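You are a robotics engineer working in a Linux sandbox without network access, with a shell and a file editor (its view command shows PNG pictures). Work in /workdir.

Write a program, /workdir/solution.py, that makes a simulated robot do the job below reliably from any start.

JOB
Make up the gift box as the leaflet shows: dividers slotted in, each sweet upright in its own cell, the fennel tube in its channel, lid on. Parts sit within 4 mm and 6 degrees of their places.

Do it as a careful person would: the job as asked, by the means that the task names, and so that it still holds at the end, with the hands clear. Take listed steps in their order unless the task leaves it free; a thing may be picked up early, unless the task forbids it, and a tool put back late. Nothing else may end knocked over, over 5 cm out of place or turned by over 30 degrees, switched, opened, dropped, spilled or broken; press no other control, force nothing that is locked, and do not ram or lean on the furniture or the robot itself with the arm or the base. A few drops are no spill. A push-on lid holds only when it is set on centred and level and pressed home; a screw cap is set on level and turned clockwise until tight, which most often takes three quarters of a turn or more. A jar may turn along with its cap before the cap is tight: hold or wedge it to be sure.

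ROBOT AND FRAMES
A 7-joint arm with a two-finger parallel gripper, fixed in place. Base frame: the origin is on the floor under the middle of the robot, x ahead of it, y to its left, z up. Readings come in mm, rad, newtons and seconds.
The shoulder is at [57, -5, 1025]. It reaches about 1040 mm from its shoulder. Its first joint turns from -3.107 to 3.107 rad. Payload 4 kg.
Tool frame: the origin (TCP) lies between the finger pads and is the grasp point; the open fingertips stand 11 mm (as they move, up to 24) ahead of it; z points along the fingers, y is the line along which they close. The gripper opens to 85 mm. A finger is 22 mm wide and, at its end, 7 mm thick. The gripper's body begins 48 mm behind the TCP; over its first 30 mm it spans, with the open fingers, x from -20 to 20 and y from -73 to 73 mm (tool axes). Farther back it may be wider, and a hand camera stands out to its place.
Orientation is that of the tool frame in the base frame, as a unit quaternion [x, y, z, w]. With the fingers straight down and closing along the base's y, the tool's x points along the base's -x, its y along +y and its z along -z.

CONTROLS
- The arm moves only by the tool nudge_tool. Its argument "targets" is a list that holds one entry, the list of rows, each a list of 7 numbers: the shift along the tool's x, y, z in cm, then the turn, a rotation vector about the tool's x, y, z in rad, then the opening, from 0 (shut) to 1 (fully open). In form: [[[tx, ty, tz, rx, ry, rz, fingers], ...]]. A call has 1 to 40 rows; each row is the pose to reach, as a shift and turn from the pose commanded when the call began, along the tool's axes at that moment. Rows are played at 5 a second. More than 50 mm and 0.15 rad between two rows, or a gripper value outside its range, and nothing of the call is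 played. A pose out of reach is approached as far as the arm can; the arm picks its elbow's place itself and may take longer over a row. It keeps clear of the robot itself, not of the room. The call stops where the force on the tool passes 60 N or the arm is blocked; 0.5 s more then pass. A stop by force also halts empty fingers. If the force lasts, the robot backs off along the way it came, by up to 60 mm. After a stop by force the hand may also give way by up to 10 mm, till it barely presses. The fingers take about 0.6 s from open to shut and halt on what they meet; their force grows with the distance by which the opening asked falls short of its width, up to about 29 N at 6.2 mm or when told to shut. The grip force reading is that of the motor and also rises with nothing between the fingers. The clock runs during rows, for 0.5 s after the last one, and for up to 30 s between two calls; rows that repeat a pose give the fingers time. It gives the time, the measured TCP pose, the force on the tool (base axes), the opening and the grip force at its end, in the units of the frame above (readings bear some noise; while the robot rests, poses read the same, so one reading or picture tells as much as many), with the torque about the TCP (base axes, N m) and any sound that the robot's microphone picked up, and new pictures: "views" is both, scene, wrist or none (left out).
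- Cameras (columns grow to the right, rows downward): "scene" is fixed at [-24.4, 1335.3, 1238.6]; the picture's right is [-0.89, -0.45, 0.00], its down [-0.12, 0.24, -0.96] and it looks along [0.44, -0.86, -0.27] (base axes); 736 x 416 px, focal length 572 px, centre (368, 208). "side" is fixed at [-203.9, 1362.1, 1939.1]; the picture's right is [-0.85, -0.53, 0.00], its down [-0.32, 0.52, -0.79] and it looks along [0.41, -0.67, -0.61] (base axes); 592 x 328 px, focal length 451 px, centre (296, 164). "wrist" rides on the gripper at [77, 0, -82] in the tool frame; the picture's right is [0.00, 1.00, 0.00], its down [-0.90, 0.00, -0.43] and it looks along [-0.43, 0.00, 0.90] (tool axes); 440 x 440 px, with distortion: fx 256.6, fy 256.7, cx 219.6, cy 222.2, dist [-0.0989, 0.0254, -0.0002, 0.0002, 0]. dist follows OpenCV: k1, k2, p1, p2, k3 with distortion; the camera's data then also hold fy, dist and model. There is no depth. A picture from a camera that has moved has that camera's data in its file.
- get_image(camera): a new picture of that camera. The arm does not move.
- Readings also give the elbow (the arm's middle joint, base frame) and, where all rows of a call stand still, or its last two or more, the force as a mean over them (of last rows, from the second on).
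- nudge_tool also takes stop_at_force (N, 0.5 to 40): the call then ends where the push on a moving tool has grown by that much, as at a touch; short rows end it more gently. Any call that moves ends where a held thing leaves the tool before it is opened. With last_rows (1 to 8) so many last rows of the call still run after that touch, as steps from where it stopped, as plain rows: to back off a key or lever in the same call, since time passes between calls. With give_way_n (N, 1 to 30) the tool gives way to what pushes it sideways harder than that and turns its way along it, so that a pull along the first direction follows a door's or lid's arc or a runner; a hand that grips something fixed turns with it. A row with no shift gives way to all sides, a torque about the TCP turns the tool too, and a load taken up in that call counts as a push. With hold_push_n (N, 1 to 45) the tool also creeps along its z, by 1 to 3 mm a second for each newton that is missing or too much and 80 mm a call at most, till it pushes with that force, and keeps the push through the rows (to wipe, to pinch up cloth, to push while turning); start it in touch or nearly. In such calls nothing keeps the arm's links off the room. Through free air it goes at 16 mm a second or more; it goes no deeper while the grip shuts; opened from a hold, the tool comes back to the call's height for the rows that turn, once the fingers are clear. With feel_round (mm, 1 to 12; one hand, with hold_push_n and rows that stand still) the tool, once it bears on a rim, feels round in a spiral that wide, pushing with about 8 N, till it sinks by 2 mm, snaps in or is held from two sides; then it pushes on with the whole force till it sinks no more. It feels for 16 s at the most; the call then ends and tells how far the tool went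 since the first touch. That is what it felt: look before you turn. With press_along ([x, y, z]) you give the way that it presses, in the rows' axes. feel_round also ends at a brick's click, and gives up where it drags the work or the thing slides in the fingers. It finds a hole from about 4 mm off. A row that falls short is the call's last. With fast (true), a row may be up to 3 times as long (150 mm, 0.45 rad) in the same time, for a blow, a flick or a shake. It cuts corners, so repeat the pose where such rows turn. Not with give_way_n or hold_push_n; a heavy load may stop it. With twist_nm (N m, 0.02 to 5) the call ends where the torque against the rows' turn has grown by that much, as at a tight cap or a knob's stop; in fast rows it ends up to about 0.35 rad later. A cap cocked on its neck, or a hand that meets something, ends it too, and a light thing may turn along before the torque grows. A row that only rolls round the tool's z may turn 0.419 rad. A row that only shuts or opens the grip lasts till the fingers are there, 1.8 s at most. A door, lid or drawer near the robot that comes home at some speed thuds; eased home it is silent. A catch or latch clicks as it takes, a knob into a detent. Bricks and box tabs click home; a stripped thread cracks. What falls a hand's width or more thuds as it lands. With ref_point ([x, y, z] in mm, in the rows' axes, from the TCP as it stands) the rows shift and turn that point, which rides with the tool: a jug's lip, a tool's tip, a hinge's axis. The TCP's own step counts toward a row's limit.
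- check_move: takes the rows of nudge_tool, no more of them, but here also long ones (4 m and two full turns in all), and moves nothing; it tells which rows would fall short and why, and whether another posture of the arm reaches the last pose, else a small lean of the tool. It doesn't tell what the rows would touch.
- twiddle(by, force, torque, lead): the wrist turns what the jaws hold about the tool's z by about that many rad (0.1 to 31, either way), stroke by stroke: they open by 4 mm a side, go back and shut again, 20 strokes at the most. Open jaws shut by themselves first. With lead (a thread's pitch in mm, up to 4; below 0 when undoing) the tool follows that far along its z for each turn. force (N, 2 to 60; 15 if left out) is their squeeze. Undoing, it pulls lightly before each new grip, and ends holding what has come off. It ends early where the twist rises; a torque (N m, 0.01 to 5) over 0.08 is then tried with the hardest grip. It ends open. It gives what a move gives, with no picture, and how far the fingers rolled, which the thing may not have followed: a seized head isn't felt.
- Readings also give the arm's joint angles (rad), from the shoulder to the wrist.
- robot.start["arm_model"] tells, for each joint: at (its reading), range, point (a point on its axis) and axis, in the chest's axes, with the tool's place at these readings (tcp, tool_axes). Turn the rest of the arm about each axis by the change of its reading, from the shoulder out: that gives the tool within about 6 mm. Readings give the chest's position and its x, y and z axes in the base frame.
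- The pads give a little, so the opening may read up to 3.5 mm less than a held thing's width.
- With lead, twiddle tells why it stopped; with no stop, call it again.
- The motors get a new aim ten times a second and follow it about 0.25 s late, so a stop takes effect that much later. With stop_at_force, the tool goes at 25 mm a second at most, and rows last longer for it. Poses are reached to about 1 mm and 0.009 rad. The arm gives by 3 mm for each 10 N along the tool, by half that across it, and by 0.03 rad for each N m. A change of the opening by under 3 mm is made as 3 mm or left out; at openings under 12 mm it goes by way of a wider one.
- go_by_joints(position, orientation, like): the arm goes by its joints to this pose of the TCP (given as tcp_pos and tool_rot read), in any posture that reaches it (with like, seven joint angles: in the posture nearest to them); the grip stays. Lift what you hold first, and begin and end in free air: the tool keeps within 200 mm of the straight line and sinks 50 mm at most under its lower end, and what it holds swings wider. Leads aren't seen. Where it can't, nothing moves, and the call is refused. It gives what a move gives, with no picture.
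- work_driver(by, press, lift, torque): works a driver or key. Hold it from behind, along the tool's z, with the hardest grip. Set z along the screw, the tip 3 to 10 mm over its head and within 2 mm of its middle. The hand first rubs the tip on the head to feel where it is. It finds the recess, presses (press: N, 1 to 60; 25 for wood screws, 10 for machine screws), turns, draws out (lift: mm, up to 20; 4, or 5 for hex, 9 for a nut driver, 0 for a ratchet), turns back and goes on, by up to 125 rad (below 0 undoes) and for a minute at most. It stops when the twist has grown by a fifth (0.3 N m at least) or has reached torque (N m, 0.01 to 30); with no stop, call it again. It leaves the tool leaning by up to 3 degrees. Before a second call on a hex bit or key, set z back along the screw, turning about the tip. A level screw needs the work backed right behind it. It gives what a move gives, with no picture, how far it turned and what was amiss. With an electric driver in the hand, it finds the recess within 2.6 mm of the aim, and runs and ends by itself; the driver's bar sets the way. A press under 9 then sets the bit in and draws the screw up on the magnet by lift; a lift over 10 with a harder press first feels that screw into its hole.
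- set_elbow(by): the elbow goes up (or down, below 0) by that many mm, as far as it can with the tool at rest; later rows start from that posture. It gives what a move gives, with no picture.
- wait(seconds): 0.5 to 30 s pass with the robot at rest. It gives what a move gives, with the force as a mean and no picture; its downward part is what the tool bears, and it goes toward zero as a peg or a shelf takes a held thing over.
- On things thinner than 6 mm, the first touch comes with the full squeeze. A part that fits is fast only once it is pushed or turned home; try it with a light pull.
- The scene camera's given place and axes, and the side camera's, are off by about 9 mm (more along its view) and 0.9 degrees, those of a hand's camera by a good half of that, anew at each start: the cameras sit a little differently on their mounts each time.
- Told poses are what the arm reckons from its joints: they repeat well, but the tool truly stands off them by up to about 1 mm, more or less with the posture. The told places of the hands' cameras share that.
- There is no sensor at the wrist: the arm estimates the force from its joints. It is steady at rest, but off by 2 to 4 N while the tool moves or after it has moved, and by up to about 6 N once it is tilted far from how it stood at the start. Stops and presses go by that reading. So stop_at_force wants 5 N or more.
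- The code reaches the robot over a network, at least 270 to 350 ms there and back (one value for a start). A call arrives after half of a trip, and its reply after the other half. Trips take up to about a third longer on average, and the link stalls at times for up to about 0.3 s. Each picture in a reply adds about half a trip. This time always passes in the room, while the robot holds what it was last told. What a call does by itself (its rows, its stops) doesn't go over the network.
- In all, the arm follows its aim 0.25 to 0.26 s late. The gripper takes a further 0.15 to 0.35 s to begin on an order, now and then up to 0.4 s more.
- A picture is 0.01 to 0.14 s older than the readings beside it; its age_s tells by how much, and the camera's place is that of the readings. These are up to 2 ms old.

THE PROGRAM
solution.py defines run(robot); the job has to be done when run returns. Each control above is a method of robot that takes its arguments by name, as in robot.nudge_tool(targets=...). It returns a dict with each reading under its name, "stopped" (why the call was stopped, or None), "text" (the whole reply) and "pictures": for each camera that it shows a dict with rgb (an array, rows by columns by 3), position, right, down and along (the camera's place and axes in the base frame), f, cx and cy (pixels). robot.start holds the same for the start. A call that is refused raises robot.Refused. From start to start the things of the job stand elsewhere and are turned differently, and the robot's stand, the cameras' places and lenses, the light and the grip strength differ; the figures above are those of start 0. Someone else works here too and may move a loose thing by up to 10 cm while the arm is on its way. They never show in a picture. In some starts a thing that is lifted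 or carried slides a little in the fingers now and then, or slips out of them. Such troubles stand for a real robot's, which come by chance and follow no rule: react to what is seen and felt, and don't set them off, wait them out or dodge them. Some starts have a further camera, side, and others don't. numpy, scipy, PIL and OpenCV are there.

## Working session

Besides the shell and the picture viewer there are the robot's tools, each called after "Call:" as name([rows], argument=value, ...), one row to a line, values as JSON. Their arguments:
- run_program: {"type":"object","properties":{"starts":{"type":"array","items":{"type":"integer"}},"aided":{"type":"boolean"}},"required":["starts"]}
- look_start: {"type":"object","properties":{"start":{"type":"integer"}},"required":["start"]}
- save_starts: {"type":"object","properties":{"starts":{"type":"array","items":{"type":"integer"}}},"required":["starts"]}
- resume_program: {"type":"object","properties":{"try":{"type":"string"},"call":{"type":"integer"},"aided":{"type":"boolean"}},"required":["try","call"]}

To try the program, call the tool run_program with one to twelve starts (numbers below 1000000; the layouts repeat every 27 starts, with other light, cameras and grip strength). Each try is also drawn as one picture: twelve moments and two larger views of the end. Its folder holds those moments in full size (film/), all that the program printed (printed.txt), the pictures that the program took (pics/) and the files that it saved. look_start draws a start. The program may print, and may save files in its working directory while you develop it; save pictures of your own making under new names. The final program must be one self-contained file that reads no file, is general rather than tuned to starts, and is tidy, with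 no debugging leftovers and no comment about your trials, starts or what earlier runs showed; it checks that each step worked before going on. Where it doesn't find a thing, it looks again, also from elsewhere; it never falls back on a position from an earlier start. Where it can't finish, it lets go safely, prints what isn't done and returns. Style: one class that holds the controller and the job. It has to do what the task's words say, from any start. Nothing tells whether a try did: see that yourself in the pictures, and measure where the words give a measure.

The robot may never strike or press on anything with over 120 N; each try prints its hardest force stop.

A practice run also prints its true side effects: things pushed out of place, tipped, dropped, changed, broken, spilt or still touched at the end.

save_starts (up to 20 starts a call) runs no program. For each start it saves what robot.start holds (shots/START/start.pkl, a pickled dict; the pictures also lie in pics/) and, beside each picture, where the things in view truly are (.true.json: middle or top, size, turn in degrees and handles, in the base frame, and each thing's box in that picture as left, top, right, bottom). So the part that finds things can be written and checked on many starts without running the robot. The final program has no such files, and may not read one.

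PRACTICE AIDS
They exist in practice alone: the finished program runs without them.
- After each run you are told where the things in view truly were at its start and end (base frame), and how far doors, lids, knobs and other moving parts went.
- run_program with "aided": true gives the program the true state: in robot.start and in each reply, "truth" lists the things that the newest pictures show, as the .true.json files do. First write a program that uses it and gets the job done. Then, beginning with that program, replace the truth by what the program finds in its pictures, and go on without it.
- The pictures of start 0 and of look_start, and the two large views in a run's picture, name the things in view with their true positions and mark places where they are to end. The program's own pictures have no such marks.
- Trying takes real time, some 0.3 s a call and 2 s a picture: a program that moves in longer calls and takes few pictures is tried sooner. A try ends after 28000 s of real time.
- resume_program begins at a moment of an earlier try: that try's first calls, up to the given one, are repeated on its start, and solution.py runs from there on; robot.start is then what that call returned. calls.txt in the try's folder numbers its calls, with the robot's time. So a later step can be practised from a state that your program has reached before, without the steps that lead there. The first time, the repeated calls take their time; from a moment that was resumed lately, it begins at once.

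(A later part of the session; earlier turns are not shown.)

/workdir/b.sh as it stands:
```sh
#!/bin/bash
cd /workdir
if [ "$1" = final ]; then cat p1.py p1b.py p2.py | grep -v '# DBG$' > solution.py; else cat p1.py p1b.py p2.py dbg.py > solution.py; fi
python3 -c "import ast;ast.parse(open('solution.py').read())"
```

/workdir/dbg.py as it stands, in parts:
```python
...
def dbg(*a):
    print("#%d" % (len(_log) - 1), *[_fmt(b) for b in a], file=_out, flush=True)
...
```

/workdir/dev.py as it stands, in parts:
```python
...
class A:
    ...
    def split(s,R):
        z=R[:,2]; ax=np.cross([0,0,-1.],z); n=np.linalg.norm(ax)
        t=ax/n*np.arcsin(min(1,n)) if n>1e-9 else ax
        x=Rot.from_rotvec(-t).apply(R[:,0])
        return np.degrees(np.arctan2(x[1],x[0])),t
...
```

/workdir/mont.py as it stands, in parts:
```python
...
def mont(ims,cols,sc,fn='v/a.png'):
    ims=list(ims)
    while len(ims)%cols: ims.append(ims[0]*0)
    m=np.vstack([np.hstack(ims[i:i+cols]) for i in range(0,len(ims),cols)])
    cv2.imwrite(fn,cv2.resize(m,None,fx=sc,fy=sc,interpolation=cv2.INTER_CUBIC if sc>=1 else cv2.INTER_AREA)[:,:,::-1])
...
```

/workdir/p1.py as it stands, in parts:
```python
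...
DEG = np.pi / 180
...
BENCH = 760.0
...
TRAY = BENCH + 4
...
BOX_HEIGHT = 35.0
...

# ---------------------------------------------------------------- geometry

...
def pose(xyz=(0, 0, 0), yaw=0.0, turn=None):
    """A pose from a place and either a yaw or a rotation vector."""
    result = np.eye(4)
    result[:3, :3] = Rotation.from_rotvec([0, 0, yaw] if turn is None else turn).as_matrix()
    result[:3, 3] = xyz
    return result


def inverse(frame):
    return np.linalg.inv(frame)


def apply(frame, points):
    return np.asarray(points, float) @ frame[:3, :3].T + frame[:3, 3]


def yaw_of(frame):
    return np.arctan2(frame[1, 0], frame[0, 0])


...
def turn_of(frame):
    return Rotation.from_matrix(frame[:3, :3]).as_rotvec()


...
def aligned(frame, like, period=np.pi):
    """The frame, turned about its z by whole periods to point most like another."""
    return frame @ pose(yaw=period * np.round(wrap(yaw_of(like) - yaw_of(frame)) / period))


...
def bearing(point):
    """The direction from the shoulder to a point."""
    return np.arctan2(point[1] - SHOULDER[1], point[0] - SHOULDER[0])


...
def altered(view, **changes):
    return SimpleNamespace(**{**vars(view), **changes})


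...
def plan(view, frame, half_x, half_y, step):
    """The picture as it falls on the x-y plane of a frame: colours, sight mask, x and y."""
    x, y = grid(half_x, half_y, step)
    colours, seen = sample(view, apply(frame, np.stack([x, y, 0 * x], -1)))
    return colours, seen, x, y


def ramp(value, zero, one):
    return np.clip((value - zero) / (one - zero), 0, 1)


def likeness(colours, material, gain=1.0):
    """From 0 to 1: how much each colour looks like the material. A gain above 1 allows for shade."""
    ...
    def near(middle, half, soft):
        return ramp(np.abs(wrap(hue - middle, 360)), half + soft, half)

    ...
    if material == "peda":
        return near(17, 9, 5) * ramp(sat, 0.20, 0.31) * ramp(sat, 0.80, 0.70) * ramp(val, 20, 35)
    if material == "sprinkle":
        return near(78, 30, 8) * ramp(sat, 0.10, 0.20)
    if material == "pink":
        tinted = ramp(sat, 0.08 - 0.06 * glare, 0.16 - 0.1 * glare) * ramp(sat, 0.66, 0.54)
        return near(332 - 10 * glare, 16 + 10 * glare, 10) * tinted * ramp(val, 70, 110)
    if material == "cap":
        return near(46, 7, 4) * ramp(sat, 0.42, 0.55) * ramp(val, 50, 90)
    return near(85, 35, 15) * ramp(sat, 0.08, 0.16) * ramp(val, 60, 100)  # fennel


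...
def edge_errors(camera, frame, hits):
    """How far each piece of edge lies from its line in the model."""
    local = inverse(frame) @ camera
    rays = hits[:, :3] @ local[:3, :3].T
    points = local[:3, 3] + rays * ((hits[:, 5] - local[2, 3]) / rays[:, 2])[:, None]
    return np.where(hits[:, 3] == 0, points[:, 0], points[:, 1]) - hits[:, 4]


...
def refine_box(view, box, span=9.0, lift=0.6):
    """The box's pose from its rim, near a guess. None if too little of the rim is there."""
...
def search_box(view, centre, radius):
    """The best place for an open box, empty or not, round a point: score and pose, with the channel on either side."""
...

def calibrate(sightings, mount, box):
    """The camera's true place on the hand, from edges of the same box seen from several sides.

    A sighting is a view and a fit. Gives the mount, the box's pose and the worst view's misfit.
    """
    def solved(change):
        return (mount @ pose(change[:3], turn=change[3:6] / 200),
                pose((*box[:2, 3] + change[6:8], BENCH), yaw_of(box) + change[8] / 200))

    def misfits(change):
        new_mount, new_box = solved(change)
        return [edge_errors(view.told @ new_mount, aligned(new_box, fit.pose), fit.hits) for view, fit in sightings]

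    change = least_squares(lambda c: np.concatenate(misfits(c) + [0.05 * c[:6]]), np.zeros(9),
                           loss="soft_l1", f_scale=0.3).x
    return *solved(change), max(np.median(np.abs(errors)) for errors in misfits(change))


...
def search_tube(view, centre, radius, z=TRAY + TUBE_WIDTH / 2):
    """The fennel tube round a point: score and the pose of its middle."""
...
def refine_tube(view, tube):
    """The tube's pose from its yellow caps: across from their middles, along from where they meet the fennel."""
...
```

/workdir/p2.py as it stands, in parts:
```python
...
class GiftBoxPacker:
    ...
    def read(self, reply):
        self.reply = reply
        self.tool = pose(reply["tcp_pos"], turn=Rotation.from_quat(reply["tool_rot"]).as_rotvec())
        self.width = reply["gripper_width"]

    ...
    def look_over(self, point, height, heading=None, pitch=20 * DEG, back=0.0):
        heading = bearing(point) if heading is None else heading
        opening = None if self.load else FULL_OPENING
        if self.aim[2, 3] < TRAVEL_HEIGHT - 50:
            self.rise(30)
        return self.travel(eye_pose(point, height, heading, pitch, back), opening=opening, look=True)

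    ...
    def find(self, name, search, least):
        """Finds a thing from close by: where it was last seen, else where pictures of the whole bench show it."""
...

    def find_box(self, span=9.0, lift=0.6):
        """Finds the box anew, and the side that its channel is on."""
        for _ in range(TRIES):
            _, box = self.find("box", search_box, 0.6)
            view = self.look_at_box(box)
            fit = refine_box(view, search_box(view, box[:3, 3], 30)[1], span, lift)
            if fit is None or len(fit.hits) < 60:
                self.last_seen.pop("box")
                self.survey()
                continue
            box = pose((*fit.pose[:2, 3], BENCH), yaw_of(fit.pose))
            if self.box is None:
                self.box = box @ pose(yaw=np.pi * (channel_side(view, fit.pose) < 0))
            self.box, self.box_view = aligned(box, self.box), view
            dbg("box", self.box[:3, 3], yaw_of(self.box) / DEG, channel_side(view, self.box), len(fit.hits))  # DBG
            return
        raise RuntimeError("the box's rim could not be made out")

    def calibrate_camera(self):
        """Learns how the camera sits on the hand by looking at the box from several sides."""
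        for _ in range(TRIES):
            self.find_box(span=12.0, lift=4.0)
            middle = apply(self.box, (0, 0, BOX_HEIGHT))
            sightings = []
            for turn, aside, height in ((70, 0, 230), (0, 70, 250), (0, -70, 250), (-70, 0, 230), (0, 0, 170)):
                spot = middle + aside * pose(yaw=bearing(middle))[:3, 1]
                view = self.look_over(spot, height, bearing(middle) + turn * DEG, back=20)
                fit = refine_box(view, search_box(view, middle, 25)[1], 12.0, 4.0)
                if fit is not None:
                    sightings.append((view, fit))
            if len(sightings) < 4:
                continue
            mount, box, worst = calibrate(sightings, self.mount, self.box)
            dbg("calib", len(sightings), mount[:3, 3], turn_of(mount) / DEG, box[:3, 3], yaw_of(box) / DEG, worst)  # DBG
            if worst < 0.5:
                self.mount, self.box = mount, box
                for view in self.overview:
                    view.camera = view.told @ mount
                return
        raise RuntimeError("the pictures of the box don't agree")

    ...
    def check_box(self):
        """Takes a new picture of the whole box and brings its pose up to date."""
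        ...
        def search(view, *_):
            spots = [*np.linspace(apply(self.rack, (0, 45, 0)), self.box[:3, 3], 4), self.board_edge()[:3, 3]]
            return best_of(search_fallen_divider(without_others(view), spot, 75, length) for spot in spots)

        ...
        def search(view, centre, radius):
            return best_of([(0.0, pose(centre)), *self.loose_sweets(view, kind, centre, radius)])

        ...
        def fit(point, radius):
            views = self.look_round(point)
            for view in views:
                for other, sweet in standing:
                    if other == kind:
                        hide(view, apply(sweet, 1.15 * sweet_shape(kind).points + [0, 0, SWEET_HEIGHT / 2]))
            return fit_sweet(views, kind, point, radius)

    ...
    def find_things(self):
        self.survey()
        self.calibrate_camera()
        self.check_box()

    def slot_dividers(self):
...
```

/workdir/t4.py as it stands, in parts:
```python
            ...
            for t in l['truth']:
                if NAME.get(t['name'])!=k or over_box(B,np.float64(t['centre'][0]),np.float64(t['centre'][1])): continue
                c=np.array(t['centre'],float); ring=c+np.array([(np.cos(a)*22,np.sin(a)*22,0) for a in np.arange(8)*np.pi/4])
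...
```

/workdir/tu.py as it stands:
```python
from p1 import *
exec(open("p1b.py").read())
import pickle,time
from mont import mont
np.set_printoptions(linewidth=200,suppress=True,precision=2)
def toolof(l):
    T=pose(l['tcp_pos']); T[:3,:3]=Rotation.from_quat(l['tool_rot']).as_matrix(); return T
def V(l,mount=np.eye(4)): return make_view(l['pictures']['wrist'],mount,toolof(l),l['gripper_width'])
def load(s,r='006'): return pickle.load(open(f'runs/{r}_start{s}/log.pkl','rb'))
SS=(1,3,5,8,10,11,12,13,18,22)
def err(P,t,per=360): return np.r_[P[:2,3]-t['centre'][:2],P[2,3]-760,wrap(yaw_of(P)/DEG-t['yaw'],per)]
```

Call:
run_program(starts=[1001,1002,1003,1004,1005,1006,1007,1008])

```text
start 1001: the program ran to its end; ended at 843 s after 352 calls; force stops 0; side effects: none; picture: runs/041_start1001/film.png
truly, at the start (base frame, mm): open gift box middle [560.0, 182.0, 777.0], turned 56.0 degrees; long divider middle [520.0, 470.0, 778.0], turned 0.0 degrees; long divider middle [520.0, 445.0, 778.0], turned 0.0 degrees; short divider middle [520.0, 420.0, 778.0], turned 0.0 degrees; short divider middle [520.0, 395.0, 778.0], turned 0.0 degrees; short divider middle [520.0, 370.0, 778.0], turned 0.0 degrees; gift box lid middle [543.0, 603.0, 786.0], turned 175.0 degrees; orange laddu middle [460.0, -16.0, 778.0], turned -93.0 degrees; orange laddu middle [456.0, -80.0, 778.0], turned -93.0 degrees; orange laddu middle [441.0, -157.0, 778.0], turned 80.0 degrees; pistachio barfi middle [512.0, -19.0, 778.0], turned -93.0 degrees; pistachio barfi middle [508.0, -83.0, 778.0], turned -93.0 degrees; pistachio barfi middle [505.0, -147.0, 778.0], turned -93.0 degrees; brown peda middle [564.0, -22.0, 778.0], turned -93.0 degrees; brown peda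 middle [560.0, -86.0, 778.0], turned -93.0 degrees; brown peda middle [556.0, -149.0, 778.0], turned -93.0 degrees
truly, at the end (base frame, mm): open gift box middle [560.0, 182.0, 777.0], turned 55.0 degrees; long divider middle [550.0, 189.0, 774.0], turned 55.0 degrees; long divider middle [588.0, 163.0, 774.0], turned 55.0 degrees; short divider middle [544.0, 138.0, 774.0], turned -34.0 degrees; short divider middle [569.0, 176.0, 774.0], turned -35.0 degrees; short divider middle [595.0, 214.0, 774.0], turned -34.0 degrees; gift box lid middle [561.0, 182.0, 797.0], turned 56.0 degrees; orange laddu middle [619.0, 168.0, 778.0], turned -131.0 degrees; orange laddu middle [557.0, 156.0, 778.0], turned -29.0 degrees; orange laddu middle [492.0, 144.0, 778.0], turned 154.0 degrees; pistachio barfi middle [582.0, 194.0, 778.0], turned -34.0 degrees; pistachio barfi middle [518.0, 183.0, 778.0], turned -34.0 degrees; pistachio barfi middle [646.0, 206.0, 778.0], turned -34.0 degrees; brown peda middle [568.0, 92.0, 778.0], turned -119.0 degrees; brown peda middle [544.0, 221.0, 778.0], turned -26.0 degrees; brown peda middle [608.0, 232.0, 778.0], turned -21.0 degrees
The gift box is made up.

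start 1002: the program ran to its end; ended at 825 s after 326 calls; force stops 0; side effects: none; picture: runs/041_start1002/film.png
truly, at the start (base frame, mm): open gift box middle [707.0, 164.0, 777.0], turned 84.0 degrees; long divider middle [663.0, 422.0, 778.0], turned 0.0 degrees; long divider middle [663.0, 397.0, 778.0], turned 0.0 degrees; short divider middle [663.0, 372.0, 778.0], turned 0.0 degrees; short divider middle [663.0, 347.0, 778.0], turned 0.0 degrees; short divider middle [662.0, 322.0, 778.0], turned 0.0 degrees; gift box lid middle [709.0, 563.0, 786.0], turned -76.0 degrees; orange laddu middle [600.0, -55.0, 778.0], turned -94.0 degrees; orange laddu middle [596.0, -119.0, 778.0], turned -94.0 degrees; orange laddu middle [592.0, -182.0, 778.0], turned -94.0 degrees; pistachio barfi middle [652.0, -58.0, 778.0], turned -94.0 degrees; pistachio barfi middle [648.0, -122.0, 778.0], turned -94.0 degrees; pistachio barfi middle [643.0, -186.0, 778.0], turned -94.0 degrees; brown peda middle [704.0, -62.0, 778.0], turned -94.0 degrees; brown peda middle [700.0, -126.0, 778.0], turned -94.0 degrees; brown peda middle [695.0, -190.0, 778.0], turned -94.0 degrees
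truly, at the end (base frame, mm): open gift box middle [707.0, 164.0, 777.0], turned 84.0 degrees; long divider middle [695.0, 165.0, 774.0], turned 84.0 degrees; long divider middle [742.0, 160.0, 774.0], turned 84.0 degrees; short divider middle [713.0, 117.0, 774.0], turned -7.0 degrees; short divider middle [718.0, 163.0, 774.0], turned -6.0 degrees; short divider middle [724.0, 209.0, 774.0], turned -6.0 degrees; gift box lid middle [708.0, 164.0, 797.0], turned -96.0 degrees; orange laddu middle [665.0, 99.0, 778.0], turned -5.0 degrees; orange laddu middle [768.0, 180.0, 778.0], turned -84.0 degrees; orange laddu middle [716.0, 140.0, 778.0], turned -77.0 degrees; pistachio barfi middle [720.0, 185.0, 778.0], turned -96.0 degrees; pistachio barfi middle [670.0, 145.0, 778.0], turned -96.0 degrees; pistachio barfi middle [771.0, 227.0, 778.0], turned -96.0 degrees; brown peda middle [725.0, 231.0, 778.0], turned 2.0 degrees; brown peda middle [676.0, 190.0, 778.0], turned -84.0 degrees; brown peda middle [757.0, 87.0, 778.0], turned -89.0 degrees
The gift box is made up.

start 1003: the program ran to its end; ended at 790 s after 313 calls; force stops 0; side effects: none; picture: runs/041_start1003/film.png
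truly, at the start (base frame, mm): open gift box middle [627.0, 202.0, 777.0], turned -6.0 degrees; long divider middle [568.0, 466.0, 778.0], turned 3.0 degrees; long divider middle [569.0, 441.0, 778.0], turned 3.0 degrees; short divider middle [570.0, 416.0, 778.0], turned 3.0 degrees; short divider middle [571.0, 391.0, 778.0], turned 3.0 degrees; short divider middle [573.0, 366.0, 778.0], turned 3.0 degrees; gift box lid middle [599.0, 598.0, 786.0], turned 16.0 degrees; orange laddu middle [507.0, 5.0, 778.0], turned -91.0 degrees; orange laddu middle [506.0, -59.0, 778.0], turned -91.0 degrees; orange laddu middle [493.0, -139.0, 778.0], turned -5.0 degrees; pistachio barfi middle [559.0, 4.0, 778.0], turned -91.0 degrees; pistachio barfi middle [558.0, -60.0, 778.0], turned -91.0 degrees; pistachio barfi middle [556.0, -124.0, 778.0], turned -91.0 degrees; brown peda middle [611.0, 2.0, 778.0], turned -91.0 degrees; brown peda middle [610.0, -62.0, 778.0], turned -91.0 degrees; brown peda middle [608.0, -126.0, 778.0], turned -91.0 degrees
truly, at the end (base frame, mm): open gift box middle [627.0, 201.0, 777.0], turned -6.0 degrees; long divider middle [629.0, 213.0, 774.0], turned -6.0 degrees; long divider middle [623.0, 168.0, 774.0], turned -6.0 degrees; short divider middle [581.0, 195.0, 774.0], turned 84.0 degrees; short divider middle [627.0, 190.0, 774.0], turned 84.0 degrees; short divider middle [672.0, 185.0, 774.0], turned 84.0 degrees; gift box lid middle [628.0, 202.0, 797.0], turned -7.0 degrees; orange laddu middle [563.0, 243.0, 778.0], turned -98.0 degrees; orange laddu middle [644.0, 142.0, 778.0], turned 23.0 degrees; orange laddu middle [603.0, 193.0, 778.0], turned -3.0 degrees; pistachio barfi middle [610.0, 241.0, 778.0], turned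 -99.0 degrees; pistachio barfi middle [649.0, 189.0, 778.0], turned -96.0 degrees; pistachio barfi middle [689.0, 139.0, 778.0], turned -95.0 degrees; brown peda middle [654.0, 232.0, 778.0], turned -93.0 degrees; brown peda middle [695.0, 183.0, 778.0], turned -98.0 degrees; brown peda middle [552.0, 153.0, 778.0], turned -81.0 degrees
The gift box is made up.

start 1004: the program ran to its end; ended at 756 s after 314 calls; force stops 0; side effects: none; picture: runs/041_start1004/film.png
truly, at the start (base frame, mm): open gift box middle [585.0, 91.0, 777.0], turned -66.0 degrees; long divider middle [575.0, 362.0, 778.0], turned 1.0 degrees; long divider middle [575.0, 337.0, 778.0], turned 1.0 degrees; short divider middle [575.0, 312.0, 778.0], turned 1.0 degrees; short divider middle [576.0, 287.0, 778.0], turned 1.0 degrees; short divider middle [576.0, 262.0, 778.0], turned 1.0 degrees; gift box lid middle [532.0, 541.0, 785.0], turned 93.0 degrees; orange laddu middle [492.0, -105.0, 778.0], turned 166.0 degrees; orange laddu middle [501.0, -185.0, 778.0], turned -93.0 degrees; orange laddu middle [498.0, -249.0, 778.0], turned -93.0 degrees; pistachio barfi middle [556.0, -124.0, 778.0], turned -93.0 degrees; pistachio barfi middle [553.0, -188.0, 778.0], turned -93.0 degrees; pistachio barfi middle [550.0, -252.0, 778.0], turned -93.0 degrees; brown peda middle [608.0, -127.0, 778.0], turned -93.0 degrees; brown peda middle [605.0, -191.0, 778.0], turned -93.0 degrees; brown peda middle [605.0, -240.0, 778.0], turned 179.0 degrees
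truly, at the end (base frame, mm): open gift box middle [584.0, 92.0, 777.0], turned -66.0 degrees; long divider middle [595.0, 97.0, 774.0], turned -66.0 degrees; long divider middle [553.0, 78.0, 774.0], turned -66.0 degrees; short divider middle [555.0, 130.0, 774.0], turned 24.0 degrees; short divider middle [574.0, 88.0, 774.0], turned 24.0 degrees; short divider middle [593.0, 46.0, 774.0], turned 24.0 degrees; gift box lid middle [585.0, 92.0, 797.0], turned 114.0 degrees; orange laddu middle [588.0, 169.0, 778.0], turned 109.0 degrees; orange laddu middle [565.0, 109.0, 778.0], turned -40.0 degrees; orange laddu middle [541.0, 48.0, 778.0], turned -44.0 degrees; pistachio barfi middle [606.0, 127.0, 778.0], turned -66.0 degrees; pistachio barfi middle [583.0, 66.0, 778.0], turned -65.0 degrees; pistachio barfi middle [560.0, 6.0, 778.0], turned -66.0 degrees; brown peda middle [505.0, 131.0, 778.0], turned -55.0 degrees; brown peda middle [625.0, 85.0, 778.0], turned -43.0 degrees; brown peda middle [601.0, 24.0, 778.0], turned 168.0 degrees
The gift box is made up.

start 1005: the program ran to its end; ended at 844 s after 358 calls; force stops 0; side effects: none; picture: runs/041_start1005/film.png
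truly, at the start (base frame, mm): open gift box middle [602.0, 78.0, 777.0], turned 5.0 degrees; long divider middle [614.0, 358.0, 778.0], turned 2.0 degrees; long divider middle [615.0, 333.0, 778.0], turned 2.0 degrees; short divider middle [616.0, 308.0, 778.0], turned 2.0 degrees; short divider middle [617.0, 283.0, 778.0], turned 2.0 degrees; short divider middle [618.0, 258.0, 778.0], turned 2.0 degrees; gift box lid middle [608.0, 481.0, 786.0], turned -88.0 degrees; orange laddu middle [502.0, -92.0, 778.0], turned -96.0 degrees; orange laddu middle [495.0, -156.0, 778.0], turned -96.0 degrees; orange laddu middle [488.0, -219.0, 778.0], turned -96.0 degrees; pistachio barfi middle [553.0, -98.0, 778.0], turned -96.0 degrees; pistachio barfi middle [547.0, -161.0, 778.0], turned -96.0 degrees; pistachio barfi middle [540.0, -225.0, 778.0], turned -96.0 degrees; brown peda middle [605.0, -103.0, 778.0], turned -96.0 degrees; brown peda middle [598.0, -167.0, 778.0], turned -96.0 degrees; brown peda middle [591.0, -230.0, 778.0], turned -96.0 degrees
truly, at the end (base frame, mm): open gift box middle [602.0, 78.0, 777.0], turned 5.0 degrees; long divider middle [602.0, 90.0, 774.0], turned 5.0 degrees; long divider middle [605.0, 44.0, 774.0], turned 5.0 degrees; short divider middle [558.0, 63.0, 774.0], turned 95.0 degrees; short divider middle [603.0, 67.0, 774.0], turned 95.0 degrees; short divider middle [650.0, 71.0, 774.0], turned 95.0 degrees; gift box lid middle [603.0, 78.0, 797.0], turned -175.0 degrees; orange laddu middle [530.0, 107.0, 778.0], turned -86.0 degrees; orange laddu middle [580.0, 66.0, 778.0], turned -73.0 degrees; orange laddu middle [629.0, 24.0, 778.0], turned -154.0 degrees; pistachio barfi middle [626.0, 68.0, 778.0], turned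 -84.0 degrees; pistachio barfi middle [675.0, 27.0, 778.0], turned -84.0 degrees; pistachio barfi middle [576.0, 111.0, 778.0], turned -85.0 degrees; brown peda middle [538.0, 16.0, 778.0], turned -74.0 degrees; brown peda middle [670.0, 73.0, 778.0], turned -69.0 degrees; brown peda middle [623.0, 116.0, 778.0], turned -70.0 degrees
The gift box is made up.

start 1006: the program ran to its end; ended at 903 s after 369 calls; force stops 0; side effects: none; picture: runs/041_start1006/film.png
truly, at the start (base frame, mm): open gift box middle [715.0, 145.0, 777.0], turned 124.0 degrees; long divider middle [670.0, 420.0, 778.0], turned 0.0 degrees; long divider middle [670.0, 395.0, 778.0], turned 0.0 degrees; short divider middle [670.0, 370.0, 778.0], turned 0.0 degrees; short divider middle [670.0, 345.0, 778.0], turned 0.0 degrees; short divider middle [670.0, 320.0, 778.0], turned 0.0 degrees; gift box lid middle [681.0, 572.0, 786.0], turned -31.0 degrees; orange laddu middle [601.0, -68.0, 778.0], turned -88.0 degrees; orange laddu middle [604.0, -131.0, 778.0], turned -88.0 degrees; orange laddu middle [606.0, -195.0, 778.0], turned -88.0 degrees; pistachio barfi middle [653.0, -65.0, 778.0], turned -88.0 degrees; pistachio barfi middle [655.0, -129.0, 778.0], turned -88.0 degrees; pistachio barfi middle [658.0, -193.0, 778.0], turned -88.0 degrees; brown peda middle [705.0, -63.0, 778.0], turned -88.0 degrees; brown peda middle [707.0, -127.0, 778.0], turned -88.0 degrees; brown peda middle [710.0, -191.0, 778.0], turned -88.0 degrees
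truly, at the end (base frame, mm): open gift box middle [718.0, 180.0, 777.0], turned 117.0 degrees; long divider middle [707.0, 174.0, 774.0], turned -63.0 degrees; long divider middle [748.0, 195.0, 774.0], turned -63.0 degrees; short divider middle [749.0, 144.0, 774.0], turned 27.0 degrees; short divider middle [728.0, 185.0, 774.0], turned 27.0 degrees; short divider middle [707.0, 226.0, 774.0], turned 27.0 degrees; gift box lid middle [681.0, 570.0, 786.0], turned -31.0 degrees; orange laddu middle [759.0, 225.0, 778.0], turned -57.0 degrees; orange laddu middle [738.0, 164.0, 778.0], turned -49.0 degrees; orange laddu middle [719.0, 103.0, 778.0], turned -138.0 degrees; pistachio barfi middle [738.0, 268.0, 778.0], turned -63.0 degrees; pistachio barfi middle [695.0, 142.0, 778.0], turned -63.0 degrees; pistachio barfi middle [717.0, 206.0, 778.0], turned -63.0 degrees; brown peda middle [697.0, 246.0, 778.0], turned -115.0 degrees; brown peda middle [676.0, 184.0, 778.0], turned -50.0 degrees; brown peda middle [800.0, 144.0, 778.0], turned -40.0 degrees
Stopped: no fennel tube was found. Not done: laying the fennel tube in its channel; checking the sweets once more; putting the lid on.

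start 1007: the program ran to its end; ended at 1297 s after 535 calls; force stops 0; side effects: none; picture: runs/041_start1007/film.png
truly, at the start (base frame, mm): open gift box middle [727.0, 141.0, 777.0], turned 115.0 degrees; long divider middle [657.0, 420.0, 778.0], turned 1.0 degrees; long divider middle [657.0, 395.0, 778.0], turned 1.0 degrees; short divider middle [657.0, 370.0, 778.0], turned 1.0 degrees; short divider middle [658.0, 345.0, 778.0], turned 1.0 degrees; short divider middle [658.0, 320.0, 778.0], turned 1.0 degrees; gift box lid middle [674.0, 603.0, 786.0], turned 22.0 degrees; orange laddu middle [594.0, -58.0, 778.0], turned -91.0 degrees; orange laddu middle [592.0, -122.0, 778.0], turned -91.0 degrees; orange laddu middle [591.0, -186.0, 778.0], turned -91.0 degrees; pistachio barfi middle [646.0, -59.0, 778.0], turned -91.0 degrees; pistachio barfi middle [644.0, -123.0, 778.0], turned -91.0 degrees; pistachio barfi middle [643.0, -187.0, 778.0], turned -91.0 degrees; brown peda middle [698.0, -60.0, 778.0], turned -91.0 degrees; brown peda middle [696.0, -124.0, 778.0], turned -91.0 degrees; brown peda middle [695.0, -188.0, 778.0], turned -91.0 degrees
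truly, at the end (base frame, mm): open gift box middle [727.0, 141.0, 777.0], turned 114.0 degrees; long divider middle [716.0, 136.0, 774.0], turned -66.0 degrees; long divider middle [758.0, 155.0, 774.0], turned -66.0 degrees; short divider middle [757.0, 104.0, 774.0], turned 24.0 degrees; short divider middle [737.0, 146.0, 774.0], turned 24.0 degrees; short divider middle [718.0, 187.0, 774.0], turned 24.0 degrees; gift box lid middle [728.0, 141.0, 797.0], turned -66.0 degrees; orange laddu middle [746.0, 124.0, 778.0], turned -53.0 degrees; orange laddu middle [723.0, 63.0, 778.0], turned -149.0 degrees; orange laddu middle [771.0, 186.0, 778.0], turned -55.0 degrees; pistachio barfi middle [705.0, 105.0, 778.0], turned -65.0 degrees; pistachio barfi middle [728.0, 166.0, 778.0], turned -65.0 degrees; pistachio barfi middle [751.0, 228.0, 778.0], turned -66.0 degrees; brown peda middle [709.0, 207.0, 778.0], turned -157.0 degrees; brown peda middle [685.0, 148.0, 778.0], turned -51.0 degrees; brown peda middle [809.0, 102.0, 778.0], turned -54.0 degrees
The gift box is made up.

start 1008: the program ran to its end; ended at 120 s after 32 calls; force stops 0; side effects: none; picture: runs/041_start1008/film.png
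truly, at the start (base frame, mm): open gift box middle [719.0, 74.0, 777.0], turned 113.0 degrees; long divider middle [666.0, 374.0, 778.0], turned -5.0 degrees; long divider middle [664.0, 349.0, 778.0], turned -5.0 degrees; short divider middle [662.0, 324.0, 778.0], turned -5.0 degrees; short divider middle [660.0, 299.0, 778.0], turned -5.0 degrees; short divider middle [658.0, 274.0, 778.0], turned -5.0 degrees; gift box lid middle [663.0, 541.0, 786.0], turned -97.0 degrees; orange laddu middle [607.0, -113.0, 778.0], turned -95.0 degrees; orange laddu middle [601.0, -177.0, 778.0], turned -95.0 degrees; orange laddu middle [595.0, -240.0, 778.0], turned -95.0 degrees; pistachio barfi middle [659.0, -118.0, 778.0], turned -95.0 degrees; pistachio barfi middle [653.0, -182.0, 778.0], turned -95.0 degrees; pistachio barfi middle [647.0, -245.0, 778.0], turned -95.0 degrees; brown peda middle [711.0, -123.0, 778.0], turned -95.0 degrees; brown peda middle [705.0, -186.0, 778.0], turned -95.0 degrees; brown peda middle [699.0, -250.0, 778.0], turned -95.0 degrees
truly, at the end (base frame, mm): open gift box middle [719.0, 74.0, 777.0], turned 113.0 degrees; long divider middle [666.0, 374.0, 778.0], turned -5.0 degrees; long divider middle [664.0, 349.0, 778.0], turned -5.0 degrees; short divider middle [662.0, 324.0, 778.0], turned -5.0 degrees; short divider middle [660.0, 299.0, 778.0], turned -5.0 degrees; short divider middle [658.0, 274.0, 778.0], turned -5.0 degrees; gift box lid middle [663.0, 541.0, 786.0], turned -97.0 degrees; orange laddu middle [607.0, -113.0, 778.0], turned -95.0 degrees; orange laddu middle [601.0, -177.0, 778.0], turned -95.0 degrees; orange laddu middle [595.0, -240.0, 778.0], turned -95.0 degrees; pistachio barfi middle [659.0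, -118.0, 778.0], turned -95.0 degrees; pistachio barfi middle [653.0, -182.0, 778.0], turned -95.0 degrees; pistachio barfi middle [647.0, -245.0, 778.0], turned -95.0 degrees; brown peda middle [711.0, -123.0, 778.0], turned -95.0 degrees; brown peda middle [705.0, -186.0, 778.0], turned -95.0 degrees; brown peda middle [699.0, -250.0, 778.0], turned -95.0 degrees
Stopped: the pictures of the box don't agree. Not done: finding the box; slotting in the dividers; putting the sweets in their cells; laying the fennel tube in its channel; checking the sweets once more; putting the lid on.
```

```bash
cd /workdir; grep -v "^ \|Traceback" runs/041_start1008/dbg.txt | cut -c1-170 | head -20; echo; grep -v "^ \|Traceback" runs/041_start1006/dbg.txt | tail -7 | cut -c1-170; for s in 1001 1002 1003 1004 1005 1006 1007; do echo $s $(grep calib runs/041_start$s/dbg.txt | awk '{print $3, $NF}') LOST: $(grep -c LOST runs/041_start$s/dbg.txt) $(grep "find fennel" runs/041_start$s/dbg.txt | awk '{print $5}'); done; cat mont.py
```

```text
#3 find box 0.76 [726.1  77.4] 114.00
#4 box [714.94 101.73 760.  ] -157.19 -0.03 85
#9 calib 5 [ 8.25 -7.64  5.65] [ -2.93   0.65 -20.23] [701.32  71.95 760.  ] 169.82 37.09
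#10 find box 0.77 [726.1  74.9] 114.00
#11 box [714.97 102.03 760.  ] -157.15 -0.02 83
#16 calib 5 [  5.26 -15.98   3.2 ] [ -4.4    1.18 -22.27] [704.43  73.26 760.  ] 170.46 36.77
#17 find box 0.76 [726.1  74.9] 114.00
#18 box [734.86  54.34 760.  ] -157.22 0.06 85
#23 calib 5 [ 1.33 64.22 34.39] [13.2  -1.85 -1.36] [720.   83.8 760. ] 123.53 68.82
#24 find box 0.77 [726.1  74.9] 114.00
#25 box [714.85 102.48 760.  ] -157.14 -0.00 85
#30 calib 5 [  7.7  -15.75   1.61] [ -4.85   0.61 -23.36] [702.28  71.07 760.  ] 170.54 39.18
RuntimeError: the pictures of the box don't agree

#354   sweet? barfi (69 -57) ([-0.36  0.18] -0.05 0.96)
#354   sweet? barfi (69 -57) ([-0.36  0.18] -0.05 0.96)
#355 find fennel tube 0.34 [ 800.69 -126.53] 93.00
#359 find fennel tube 0.44 [ 800.34 -124.65] 93.00
#363 find fennel tube 0.35 [ 801.18 -123.03] 93.00
#367 find fennel tube 0.49 [ 801.1  -126.32] 93.00
RuntimeError: no fennel tube was found
1001 5 0.21 LOST: 0 0.91
1002 5 0.15 LOST: 0 0.88
1003 5 0.25 LOST: 2 0.82
1004 5 0.28 LOST: 0 0.90
1005 5 0.16 LOST: 0 0.87
1006 5 0.14 LOST: 0 0.34 0.44 0.35 0.49
1007 5 0.25 LOST: 1 0.85
import pickle,cv2,numpy as np,sys
def mont(ims,cols,sc,fn='v/a.png'):
    ims=list(ims)
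    while len(ims)%cols: ims.append(ims[0]*0)
    m=np.vstack([np.hstack(ims[i:i+cols]) for i in range(0,len(ims),cols)])
    cv2.imwrite(fn,cv2.resize(m,None,fx=sc,fy=sc,interpolation=cv2.INTER_CUBIC if sc>=1 else cv2.INTER_AREA)[:,:,::-1])
if __name__=='__main__':
    L=pickle.load(open(sys.argv[1]+'/log.pkl','rb'))
    idx=[max(j for j in range(len(L)) if j<=i%len(L) and 'wrist' in (L[j].get('pictures') or {})) for i in eval(sys.argv[2])]; print(idx); mont([L[i]['pictures']['wrist']['rgb'] for i in idx],int(sys.argv[3]),float(sys.argv[4]),sys.argv[5] if len(sys.argv)>5 else 'v/a.png')
```

```bash
cd /workdir && python3 - <<'E'
from tu import *
A=pickle.load(open('runs/041_start1008/log.pkl','rb'));B=pickle.load(open('runs/041_start1006/log.pkl','rb'))
mont([A[3]['pictures']['wrist']['rgb'],A[4]['pictures']['wrist']['rgb'],B[355]['pictures']['wrist']['rgb']],3,1.0)
E
```

```text
(no output)
```

View /workdir/v/a.png

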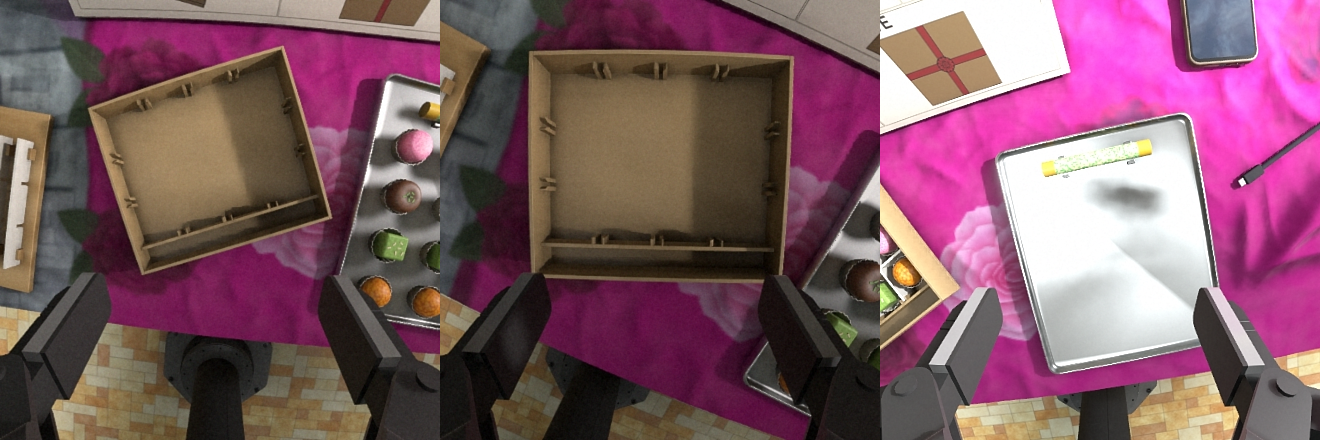

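```bash
cd /workdir && cat > t24.py <<'E'
from tu import *
A=pickle.load(open('runs/041_start1008/log.pkl','rb'));B=pickle.load(open('runs/041_start1006/log.pkl','rb'))
ims=[]
for i in (4,5,9):
    v=V(A[i]); c=likeness(v.rgb,'card'); ims.append(np.dstack([c*255]*3).astype(np.uint8))
    s,P=search_box(v,np.array([726,77,760.]),30); print(s,P[:2,3],yaw_of(P)/DEG)
hsv=cv2.cvtColor(V(A[4]).rgb+1,cv2.COLOR_RGB2HSV)
print(hsv[150,100:360:14].T, hsv[260,100:360:20].T)
v=V(B[355]); T=pose((800.7,-126.5,TRAY+7.75),93*DEG)
col,_,x,y=plan(v,T,58,4,4); print(cv2.cvtColor(col+1,cv2.COLOR_RGB2HSV)[1].T)
mont(ims,3,0.8)
E
python3 t24.py
```

```text
0.6219173073768616 [716.   94.5] 24.0
0.707981526851654 [718.5  79.5] 114.0
0.5855780839920044 [716.  92.] 24.0
[[ 34.84  34.5   33.6   34.62  33.33  36.23  33.33  32.94  35.09  32.73  36.43  33.33  30.86  34.05  33.33  36.    39.13  36.   328.54]
 [  0.44   0.39   0.39   0.4    0.39   0.4    0.39   0.37   0.4    0.42   0.41   0.44   0.41   0.47   0.46   0.44   0.4    0.65   0.71]
 [142.   102.   127.   131.   138.   131.   140.   137.   131.   132.   136.   102.    85.    78.    79.    68.    57.    54.   116.  ]] [[ 33.91  26.67  30.    30.    33.75  38.82  31.43  32.5   30.    28.24  34.29  27.69  36.32]
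 [  0.43   0.45   0.3    0.33   0.31   0.35   0.48   0.49   0.53   0.57   0.52   0.5    0.32]
 [108.    40.    47.    49.    52.    49.    44.    49.    34.    30.    27.    26.   117.  ]]
[[ 59.01  60.1   59.74  59.55  52.59  74.07  72.26  92.51  47.64  78.14  56.63  67.54  62.98  54.88  85.46  86.04  54.59  74.16  59.96  80.92  84.72  76.5   63.1   81.07  85.15  64.88  68.68  56.45
   56.33]
 [  0.47   0.53   0.55   0.41   0.03   0.07   0.07   0.14   0.03   0.09   0.02   0.05   0.03   0.02   0.16   0.1    0.02   0.08   0.04   0.11   0.18   0.14   0.07   0.11   0.13   0.09   0.26   0.54
    0.53]
 [256.34 256.28 256.   253.96 257.03 254.92 256.22 255.25 258.38 255.4  256.62 256.35 256.   256.54 255.5  255.56 256.39 255.14 256.73 245.04 240.29 257.62 255.88 257.18 251.94 255.87 254.16 255.76
  255.09]]
```

View /workdir/v/a.png

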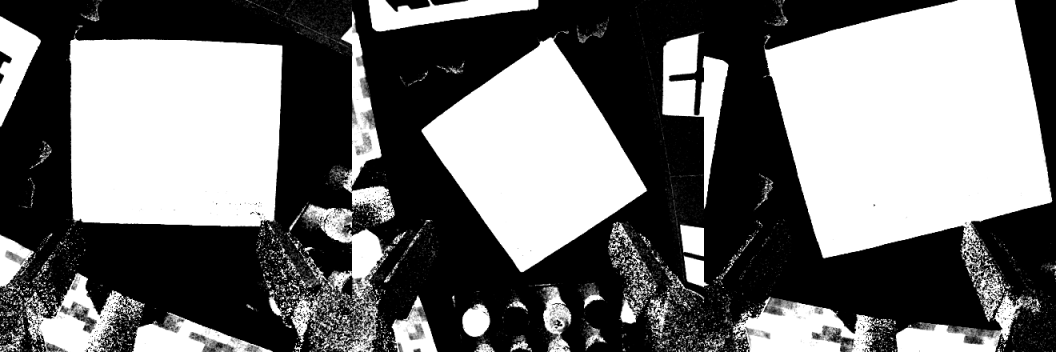

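```bash
cd /workdir && cat > t24.py <<'E'
from tu import *
A=pickle.load(open('runs/041_start1008/log.pkl','rb'))
ims=[]
for i in (3,4,9):
    v=V(A[i]); P=pose((719,74,760),113*DEG)
    rim,seen,x,y=plan(v,P@pose((0,0,35)),140,140,1.0)
    im=np.clip(rim*1.4,0,255).astype(np.uint8); im[~seen]//=3
    cv2.rectangle(im,(140-95,140-83),(140+95,140+83),(0,255,0),1); ims.append(im)
    print(cv2.erode(likeness(rim,'ribbon'),np.ones((5,5)))[62:218,50:230].mean(), v.camera[:3,3], A[i]['pictures']['wrist']['f'],A[i]['pictures']['wrist'].get('age_s'))
mont(ims,3,1.4)
E
python3 t24.py; grep -h calib runs/0[24]*/dbg.txt | awk '$NF<1' | sed 's/.*calib//' | awk '!s[$2]++' | cut -c1-50 | head -40 | paste - - - 
```

```text
0.0 [ 690.1   62.7 1049.4] 256.6 0.047
0.0 [703.1  66.5 995.2] 256.6 0.043
0.0 [695.1  98.  964.2] 256.6 0.021
 5 [ -4.87  -1.09 -14.1 ] [-0.23  0.1  -0.19] [626	 5 [-1.14 -1.42 -4.77] [-0.06  0.73 -0.43] [592.64	 4 [-5.13 -3.5   7.19] [-0.13 -0.18  0.13] [638.63
 4 [-3.09 -4.37 -0.54] [-0.71  0.05 -0.03] [632.24	 5 [-0.73 -1.1  -4.53] [-0.01  0.6  -0.35] [592.48	 5 [2.88 1.45 0.12] [-0.11  0.07 -0.11] [696.61  9
 5 [2.83 1.91 0.16] [-0.02  0.06 -0.07] [696.44  9	 5 [-0.04  2.43 -7.96] [ 0.01 -0.03  0.1 ] [559.45	 5 [2.74 0.74 3.02] [-0.17 -0.14 -0.17] [627.49 20
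 5 [-5.37 -1.67 12.71] [ 0.51  0.2  -0.09] [601.35		
```

View /workdir/v/a.png

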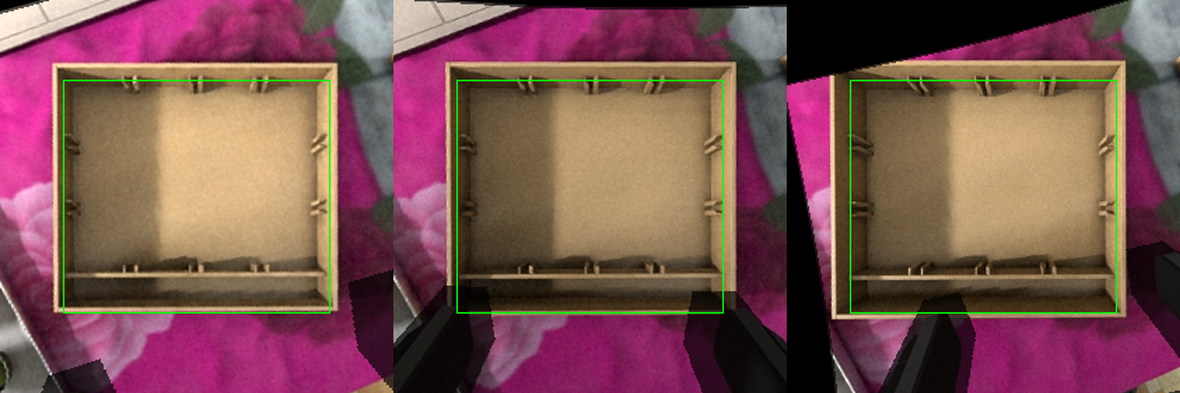

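```bash
cd /workdir && python3 - <<'E'
def edit(fn,pairs):
    s=open(fn).read()
    for a,b in pairs:
        if isinstance(a,tuple):
            i=s.index(a[0]); a=s[i:s.index(a[1],i)]
        assert s.count(a)==1,a
        s=s.replace(a,b)
    open(fn,'w').write(s)
edit('p1.py',[
(('def calibrate(sightings','# -------------'),'''def calibrate(views, middle):
    """The camera's true place on the hand, from views of the box from several sides. None unless they agree."""
    def remounted(view, mount):
        return altered(view, camera=view.told @ mount)

    def solved(change):
        return (rough @ pose(change[:3], turn=change[3:6] / 200),
                pose((*box[:2, 3] + change[6:8], BENCH), yaw_of(box) + change[8] / 200))

    def misfits(change):
        mount, place = solved(change)
        return [edge_errors(view.told @ mount, aligned(place, fit.pose), fit.hits) for view, fit in sightings]

    # The camera is most off along its view, which makes the box look too large or too small.
    rough = max((pose((0, 0, ahead)) for ahead in range(-30, 31, 6)),
                key=lambda mount: sum(search_box(remounted(view, mount), middle, 30)[0] for view in views[:2]))
    views = [remounted(view, rough) for view in views]
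    fits = [refine_box(view, search_box(view, middle, 30)[1], 12.0, 4.0) for view in views]
    sightings = [(view, fit) for view, fit in zip(views, fits) if fit is not None]
    if len(sightings) < 4:
        return None
    box = sightings[0][1].pose
    change = least_squares(lambda c: np.concatenate(misfits(c) + [0.05 * c[:6]]), np.zeros(9),
                           loss="soft_l1", f_scale=0.3).x
    worst = max(np.median(np.abs(errors)) for errors in misfits(change))
    calibrate.info = (len(sightings), rough[2, 3], solved(change)[0][:3, 3], turn_of(solved(change)[0]) / DEG, worst)  # DBG
    return solved(change)[0] if worst < 0.5 else None


'''),
('''        return near(46, 7, 4) * ramp(sat, 0.42, 0.55) * ramp(val, 50, 90)
    return near(85, 35, 15) * ramp(sat, 0.08, 0.16) * ramp(val, 60, 100)  # fennel
''','''        return near(46 + 5 * glare, 7 + 5 * glare, 4) * ramp(sat + 0.15 * glare, 0.42, 0.55) * ramp(val, 50, 90)
    return near(85, 35, 15) * ramp(sat * (1 + 2 * glare), 0.08, 0.16) * ramp(val, 60, 100)  # fennel
'''),
])
edit('p2.py',[
('def find_box(self, span=9.0, lift=0.6):','def find_box(self):'),
('search_box(view, box[:3, 3], 30)[1], span, lift)','search_box(view, box[:3, 3], 30)[1])'),
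(('            self.find_box(span=12.0','        raise RuntimeError("the pictures of'),'''            middle = apply(self.find("box", search_box, 0.55)[1], (0, 0, BOX_HEIGHT))
            across = pose(yaw=bearing(middle))[:3, 1]
            stands = ((0, 0, 200), (70, 0, 230), (0, 70, 250), (0, -70, 250), (-70, 0, 230), (0, 0, 170))
            mount = calibrate([self.look_over(middle + aside * across, height, bearing(middle) + turn * DEG, back=20)
                               for turn, aside, height in stands], middle)
            dbg("calib", getattr(calibrate, "info", None))  # DBG
            if mount is not None:
                self.mount = mount
                for view in self.overview:
                    view.camera = view.told @ mount
                return
'''),
('''        self.calibrate_camera()
        self.check_box()
''','''        self.calibrate_camera()
        self.find_box()
'''),
])
E
cat > t25.py <<'E'
from tu import *
import glob,sys
from multiprocessing import Pool
cv2.setNumThreads(1)
def job(a):
    d,k=a
    L=pickle.load(open(d+'/log.pkl','rb'))[:14]
    txt=open(d+'/dbg.txt').read().splitlines()
    n=int([l for l in txt if 'calib' in l][0].split()[0][1:])
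    c=[l for l in txt if 'find box' in l][0]; mid=np.array([*map(float,c[c.index('[')+1:c.index(']')].split()),795.])
    views=[V(L[i]) for i in range(n-5,n+1)]
    out=[]
    m=calibrate(views,mid); out.append((0,m is not None,calibrate.info))
    if m is not None:
        rng=np.random.default_rng(k)
        for z in (-26,26):
            E=pose((*rng.choice([-8,8],2),z),turn=rng.choice([-.7,.7],3)*DEG)
            vs=[altered(v,told=v.told@m@inverse(E)) for v in views]
            wide=V(L[n-6]); wide=altered(wide,camera=wide.told@m@inverse(E)); s,P=search_box(wide,mid,60)
            calibrate.info=None
            m2=calibrate(vs,np.r_[P[:2,3],795]); out.append((z,round(s,2),None if m2 is None else np.round((inverse(E)@m2)[:3,3],1),calibrate.info and (calibrate.info[0],calibrate.info[1],round(calibrate.info[-1],2))))
    return d[9:],out
if __name__=='__main__':
    for d,o in Pool(2).imap(job,[(d,k) for k,d in enumerate(sorted(glob.glob('runs/041_*')))]):
        i=o[0][2]; print(d,i[0],i[1],i[2],'%.2f'%i[4],*['| %s %s %s %s'%e for e in o[1:]])
E
time python3 t25.py | sed 's/np.float64//g'
```

```text
start1001 6 -12.0 [-0.07  2.34 -7.99] 0.22 | -26 0.67 [-0.  0.  0.] (6, (-30.0), (0.22)) | 26 0.7 [0. 0. 0.] (6, (24.0), (0.21))
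start1002 6 0.0 [ 0.94 -0.17  2.97] 0.16 | -26 0.67 [ 0. -0. -0.] (6, (-30.0), (0.16)) | 26 0.69 [-0. -0. -0.] (6, (24.0), (0.15))
start1003 6 0.0 [2.76 0.69 3.03] 0.22 | -26 0.69 [-0.  0. -0.] (6, (-24.0), (0.23)) | 26 0.71 [-0.  0.  0.] (6, (24.0), (0.22))
start1004 6 0.0 [ 7.04 -0.76  2.35] 0.30 | -26 0.69 [-0. -0. -0.] (6, (-24.0), (0.3)) | 26 0.68 [-0. -0. -0.] (6, (24.0), (0.29))
start1005 6 12.0 [-5.3  -1.78 12.65] 0.17 | -26 0.65 [-0. -0.  0.] (6, (-30.0), (0.17)) | 26 0.71 [-0. -0. -0.] (6, (24.0), (0.17))
start1006 6 6.0 [ 1.66 -6.63  8.86] 0.16 | -26 0.66 [ 0. -0.  0.] (6, (-30.0), (0.15)) | 26 0.71 [ 0. -0.  0.] (6, (24.0), (0.15))
start1007 6 0.0 [ 1.27  6.82 -0.07] 0.21 | -26 0.64 [ 0.5 -0.2  0. ] (6, (-30.0), (0.21)) | 26 0.69 [0. 0. 0.] (6, (30.0), (0.2))
start1008 6 18.0 [ 2.27  0.89 16.21] 0.17 | -26 0.64 [-0.  0. -0.] (6, (-30.0), (0.18)) | 26 0.7 [-0. -0. -0.] (6, (24.0), (0.18))
real	3m6.337s
user	6m3.795s
sys	0m2.829s
```

```bash
cd /workdir && ./b.sh && grep -n "def calibrate_camera" -A20 p2.py | cut -c1-140 && cat > t26.py <<'E'
from tu import *
import glob,re
for d in sorted(glob.glob('runs/041_*')):
    txt=open(d+'/dbg.txt').read()
    hits=re.findall(r'#(\d+) find fennel tube ([\d.]+) \[([^\]]*)\]',txt)
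    if not hits: continue
    L=pickle.load(open(d+'/log.pkl','rb'))
    m=re.search(r'calib \d \[([^\]]*)\] \[([^\]]*)\]',txt); M=pose(np.array(m[1].split(),float),turn=np.array(m[2].split(),float)*DEG)
    o=[]
    for n,s,c in hits:
        v=V(L[int(n)],M); c=np.array(c.split(),float); s2,P=search_tube(v,c,160); R=refine_tube(v,P)
        o.append('%s->%.2f %s'%(s,s2,None if R is None else '%.1f'%refine_tube.length))
    ov=[search_tube(V(L[i],M),V(L[i],M).camera[:3,3]+[60,0,0],240) for i in range(3)]
    print(d[9:],o,'overview',['%.2f@%.0f'%(s,np.hypot(*(P[:2,3]-c))) for s,P in ov])
E
python3 t26.py
```

```text
295:    def calibrate_camera(self):
296-        """Learns how the camera sits on the hand by looking at the box from several sides."""
297-        for _ in range(TRIES):
298-            middle = apply(self.find("box", search_box, 0.55)[1], (0, 0, BOX_HEIGHT))
299-            across = pose(yaw=bearing(middle))[:3, 1]
300-            stands = ((0, 0, 200), (70, 0, 230), (0, 70, 250), (0, -70, 250), (-70, 0, 230), (0, 0, 170))
301-            mount = calibrate([self.look_over(middle + aside * across, height, bearing(middle) + turn * DEG, back=20)
302-                               for turn, aside, height in stands], middle)
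303-            dbg("calib", getattr(calibrate, "info", None))  # DBG
304-            if mount is not None:
305-                self.mount = mount
306-                for view in self.overview:
307-                    view.camera = view.told @ mount
308-                return
309-        raise RuntimeError("the pictures of the box don't agree")
310-
311-    def box_in(self, view, within, least_hits=0):
312-        """The box's pose as a view shows it, or None unless that is near where it was."""
313-        fit = refine_box(view, self.box, 6.0)
314-        dbg("  box", fit and (fit.pose[:3, 3], yaw_of(fit.pose) / DEG, len(fit.hits)))  # DBG
315-        if fit is None or len(fit.hits) < least_hits or apart(fit.pose, self.box) > within:
start1001 ['0.91->0.91 101.8'] overview ['0.28@30', '0.89@0', '0.22@680']
start1002 ['0.88->0.88 101.8'] overview ['0.35@481', '0.86@0', '0.27@821']
start1003 ['0.82->0.89 101.4'] overview ['0.35@16', '0.86@1', '0.25@597']
start1004 ['0.90->0.92 101.8'] overview ['0.18@504', '0.90@1', '0.20@825']
start1005 ['0.87->0.89 101.8'] overview ['0.22@485', '0.87@0', '0.26@812']
start1006 ['0.34->0.79 101.8', '0.44->0.86 101.8', '0.35->0.81 101.8', '0.49->0.89 101.8'] overview ['0.35@476', '0.82@1', '0.35@645']
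start1007 ['0.85->0.87 101.8'] overview ['0.32@513', '0.86@3', '0.30@693']
```

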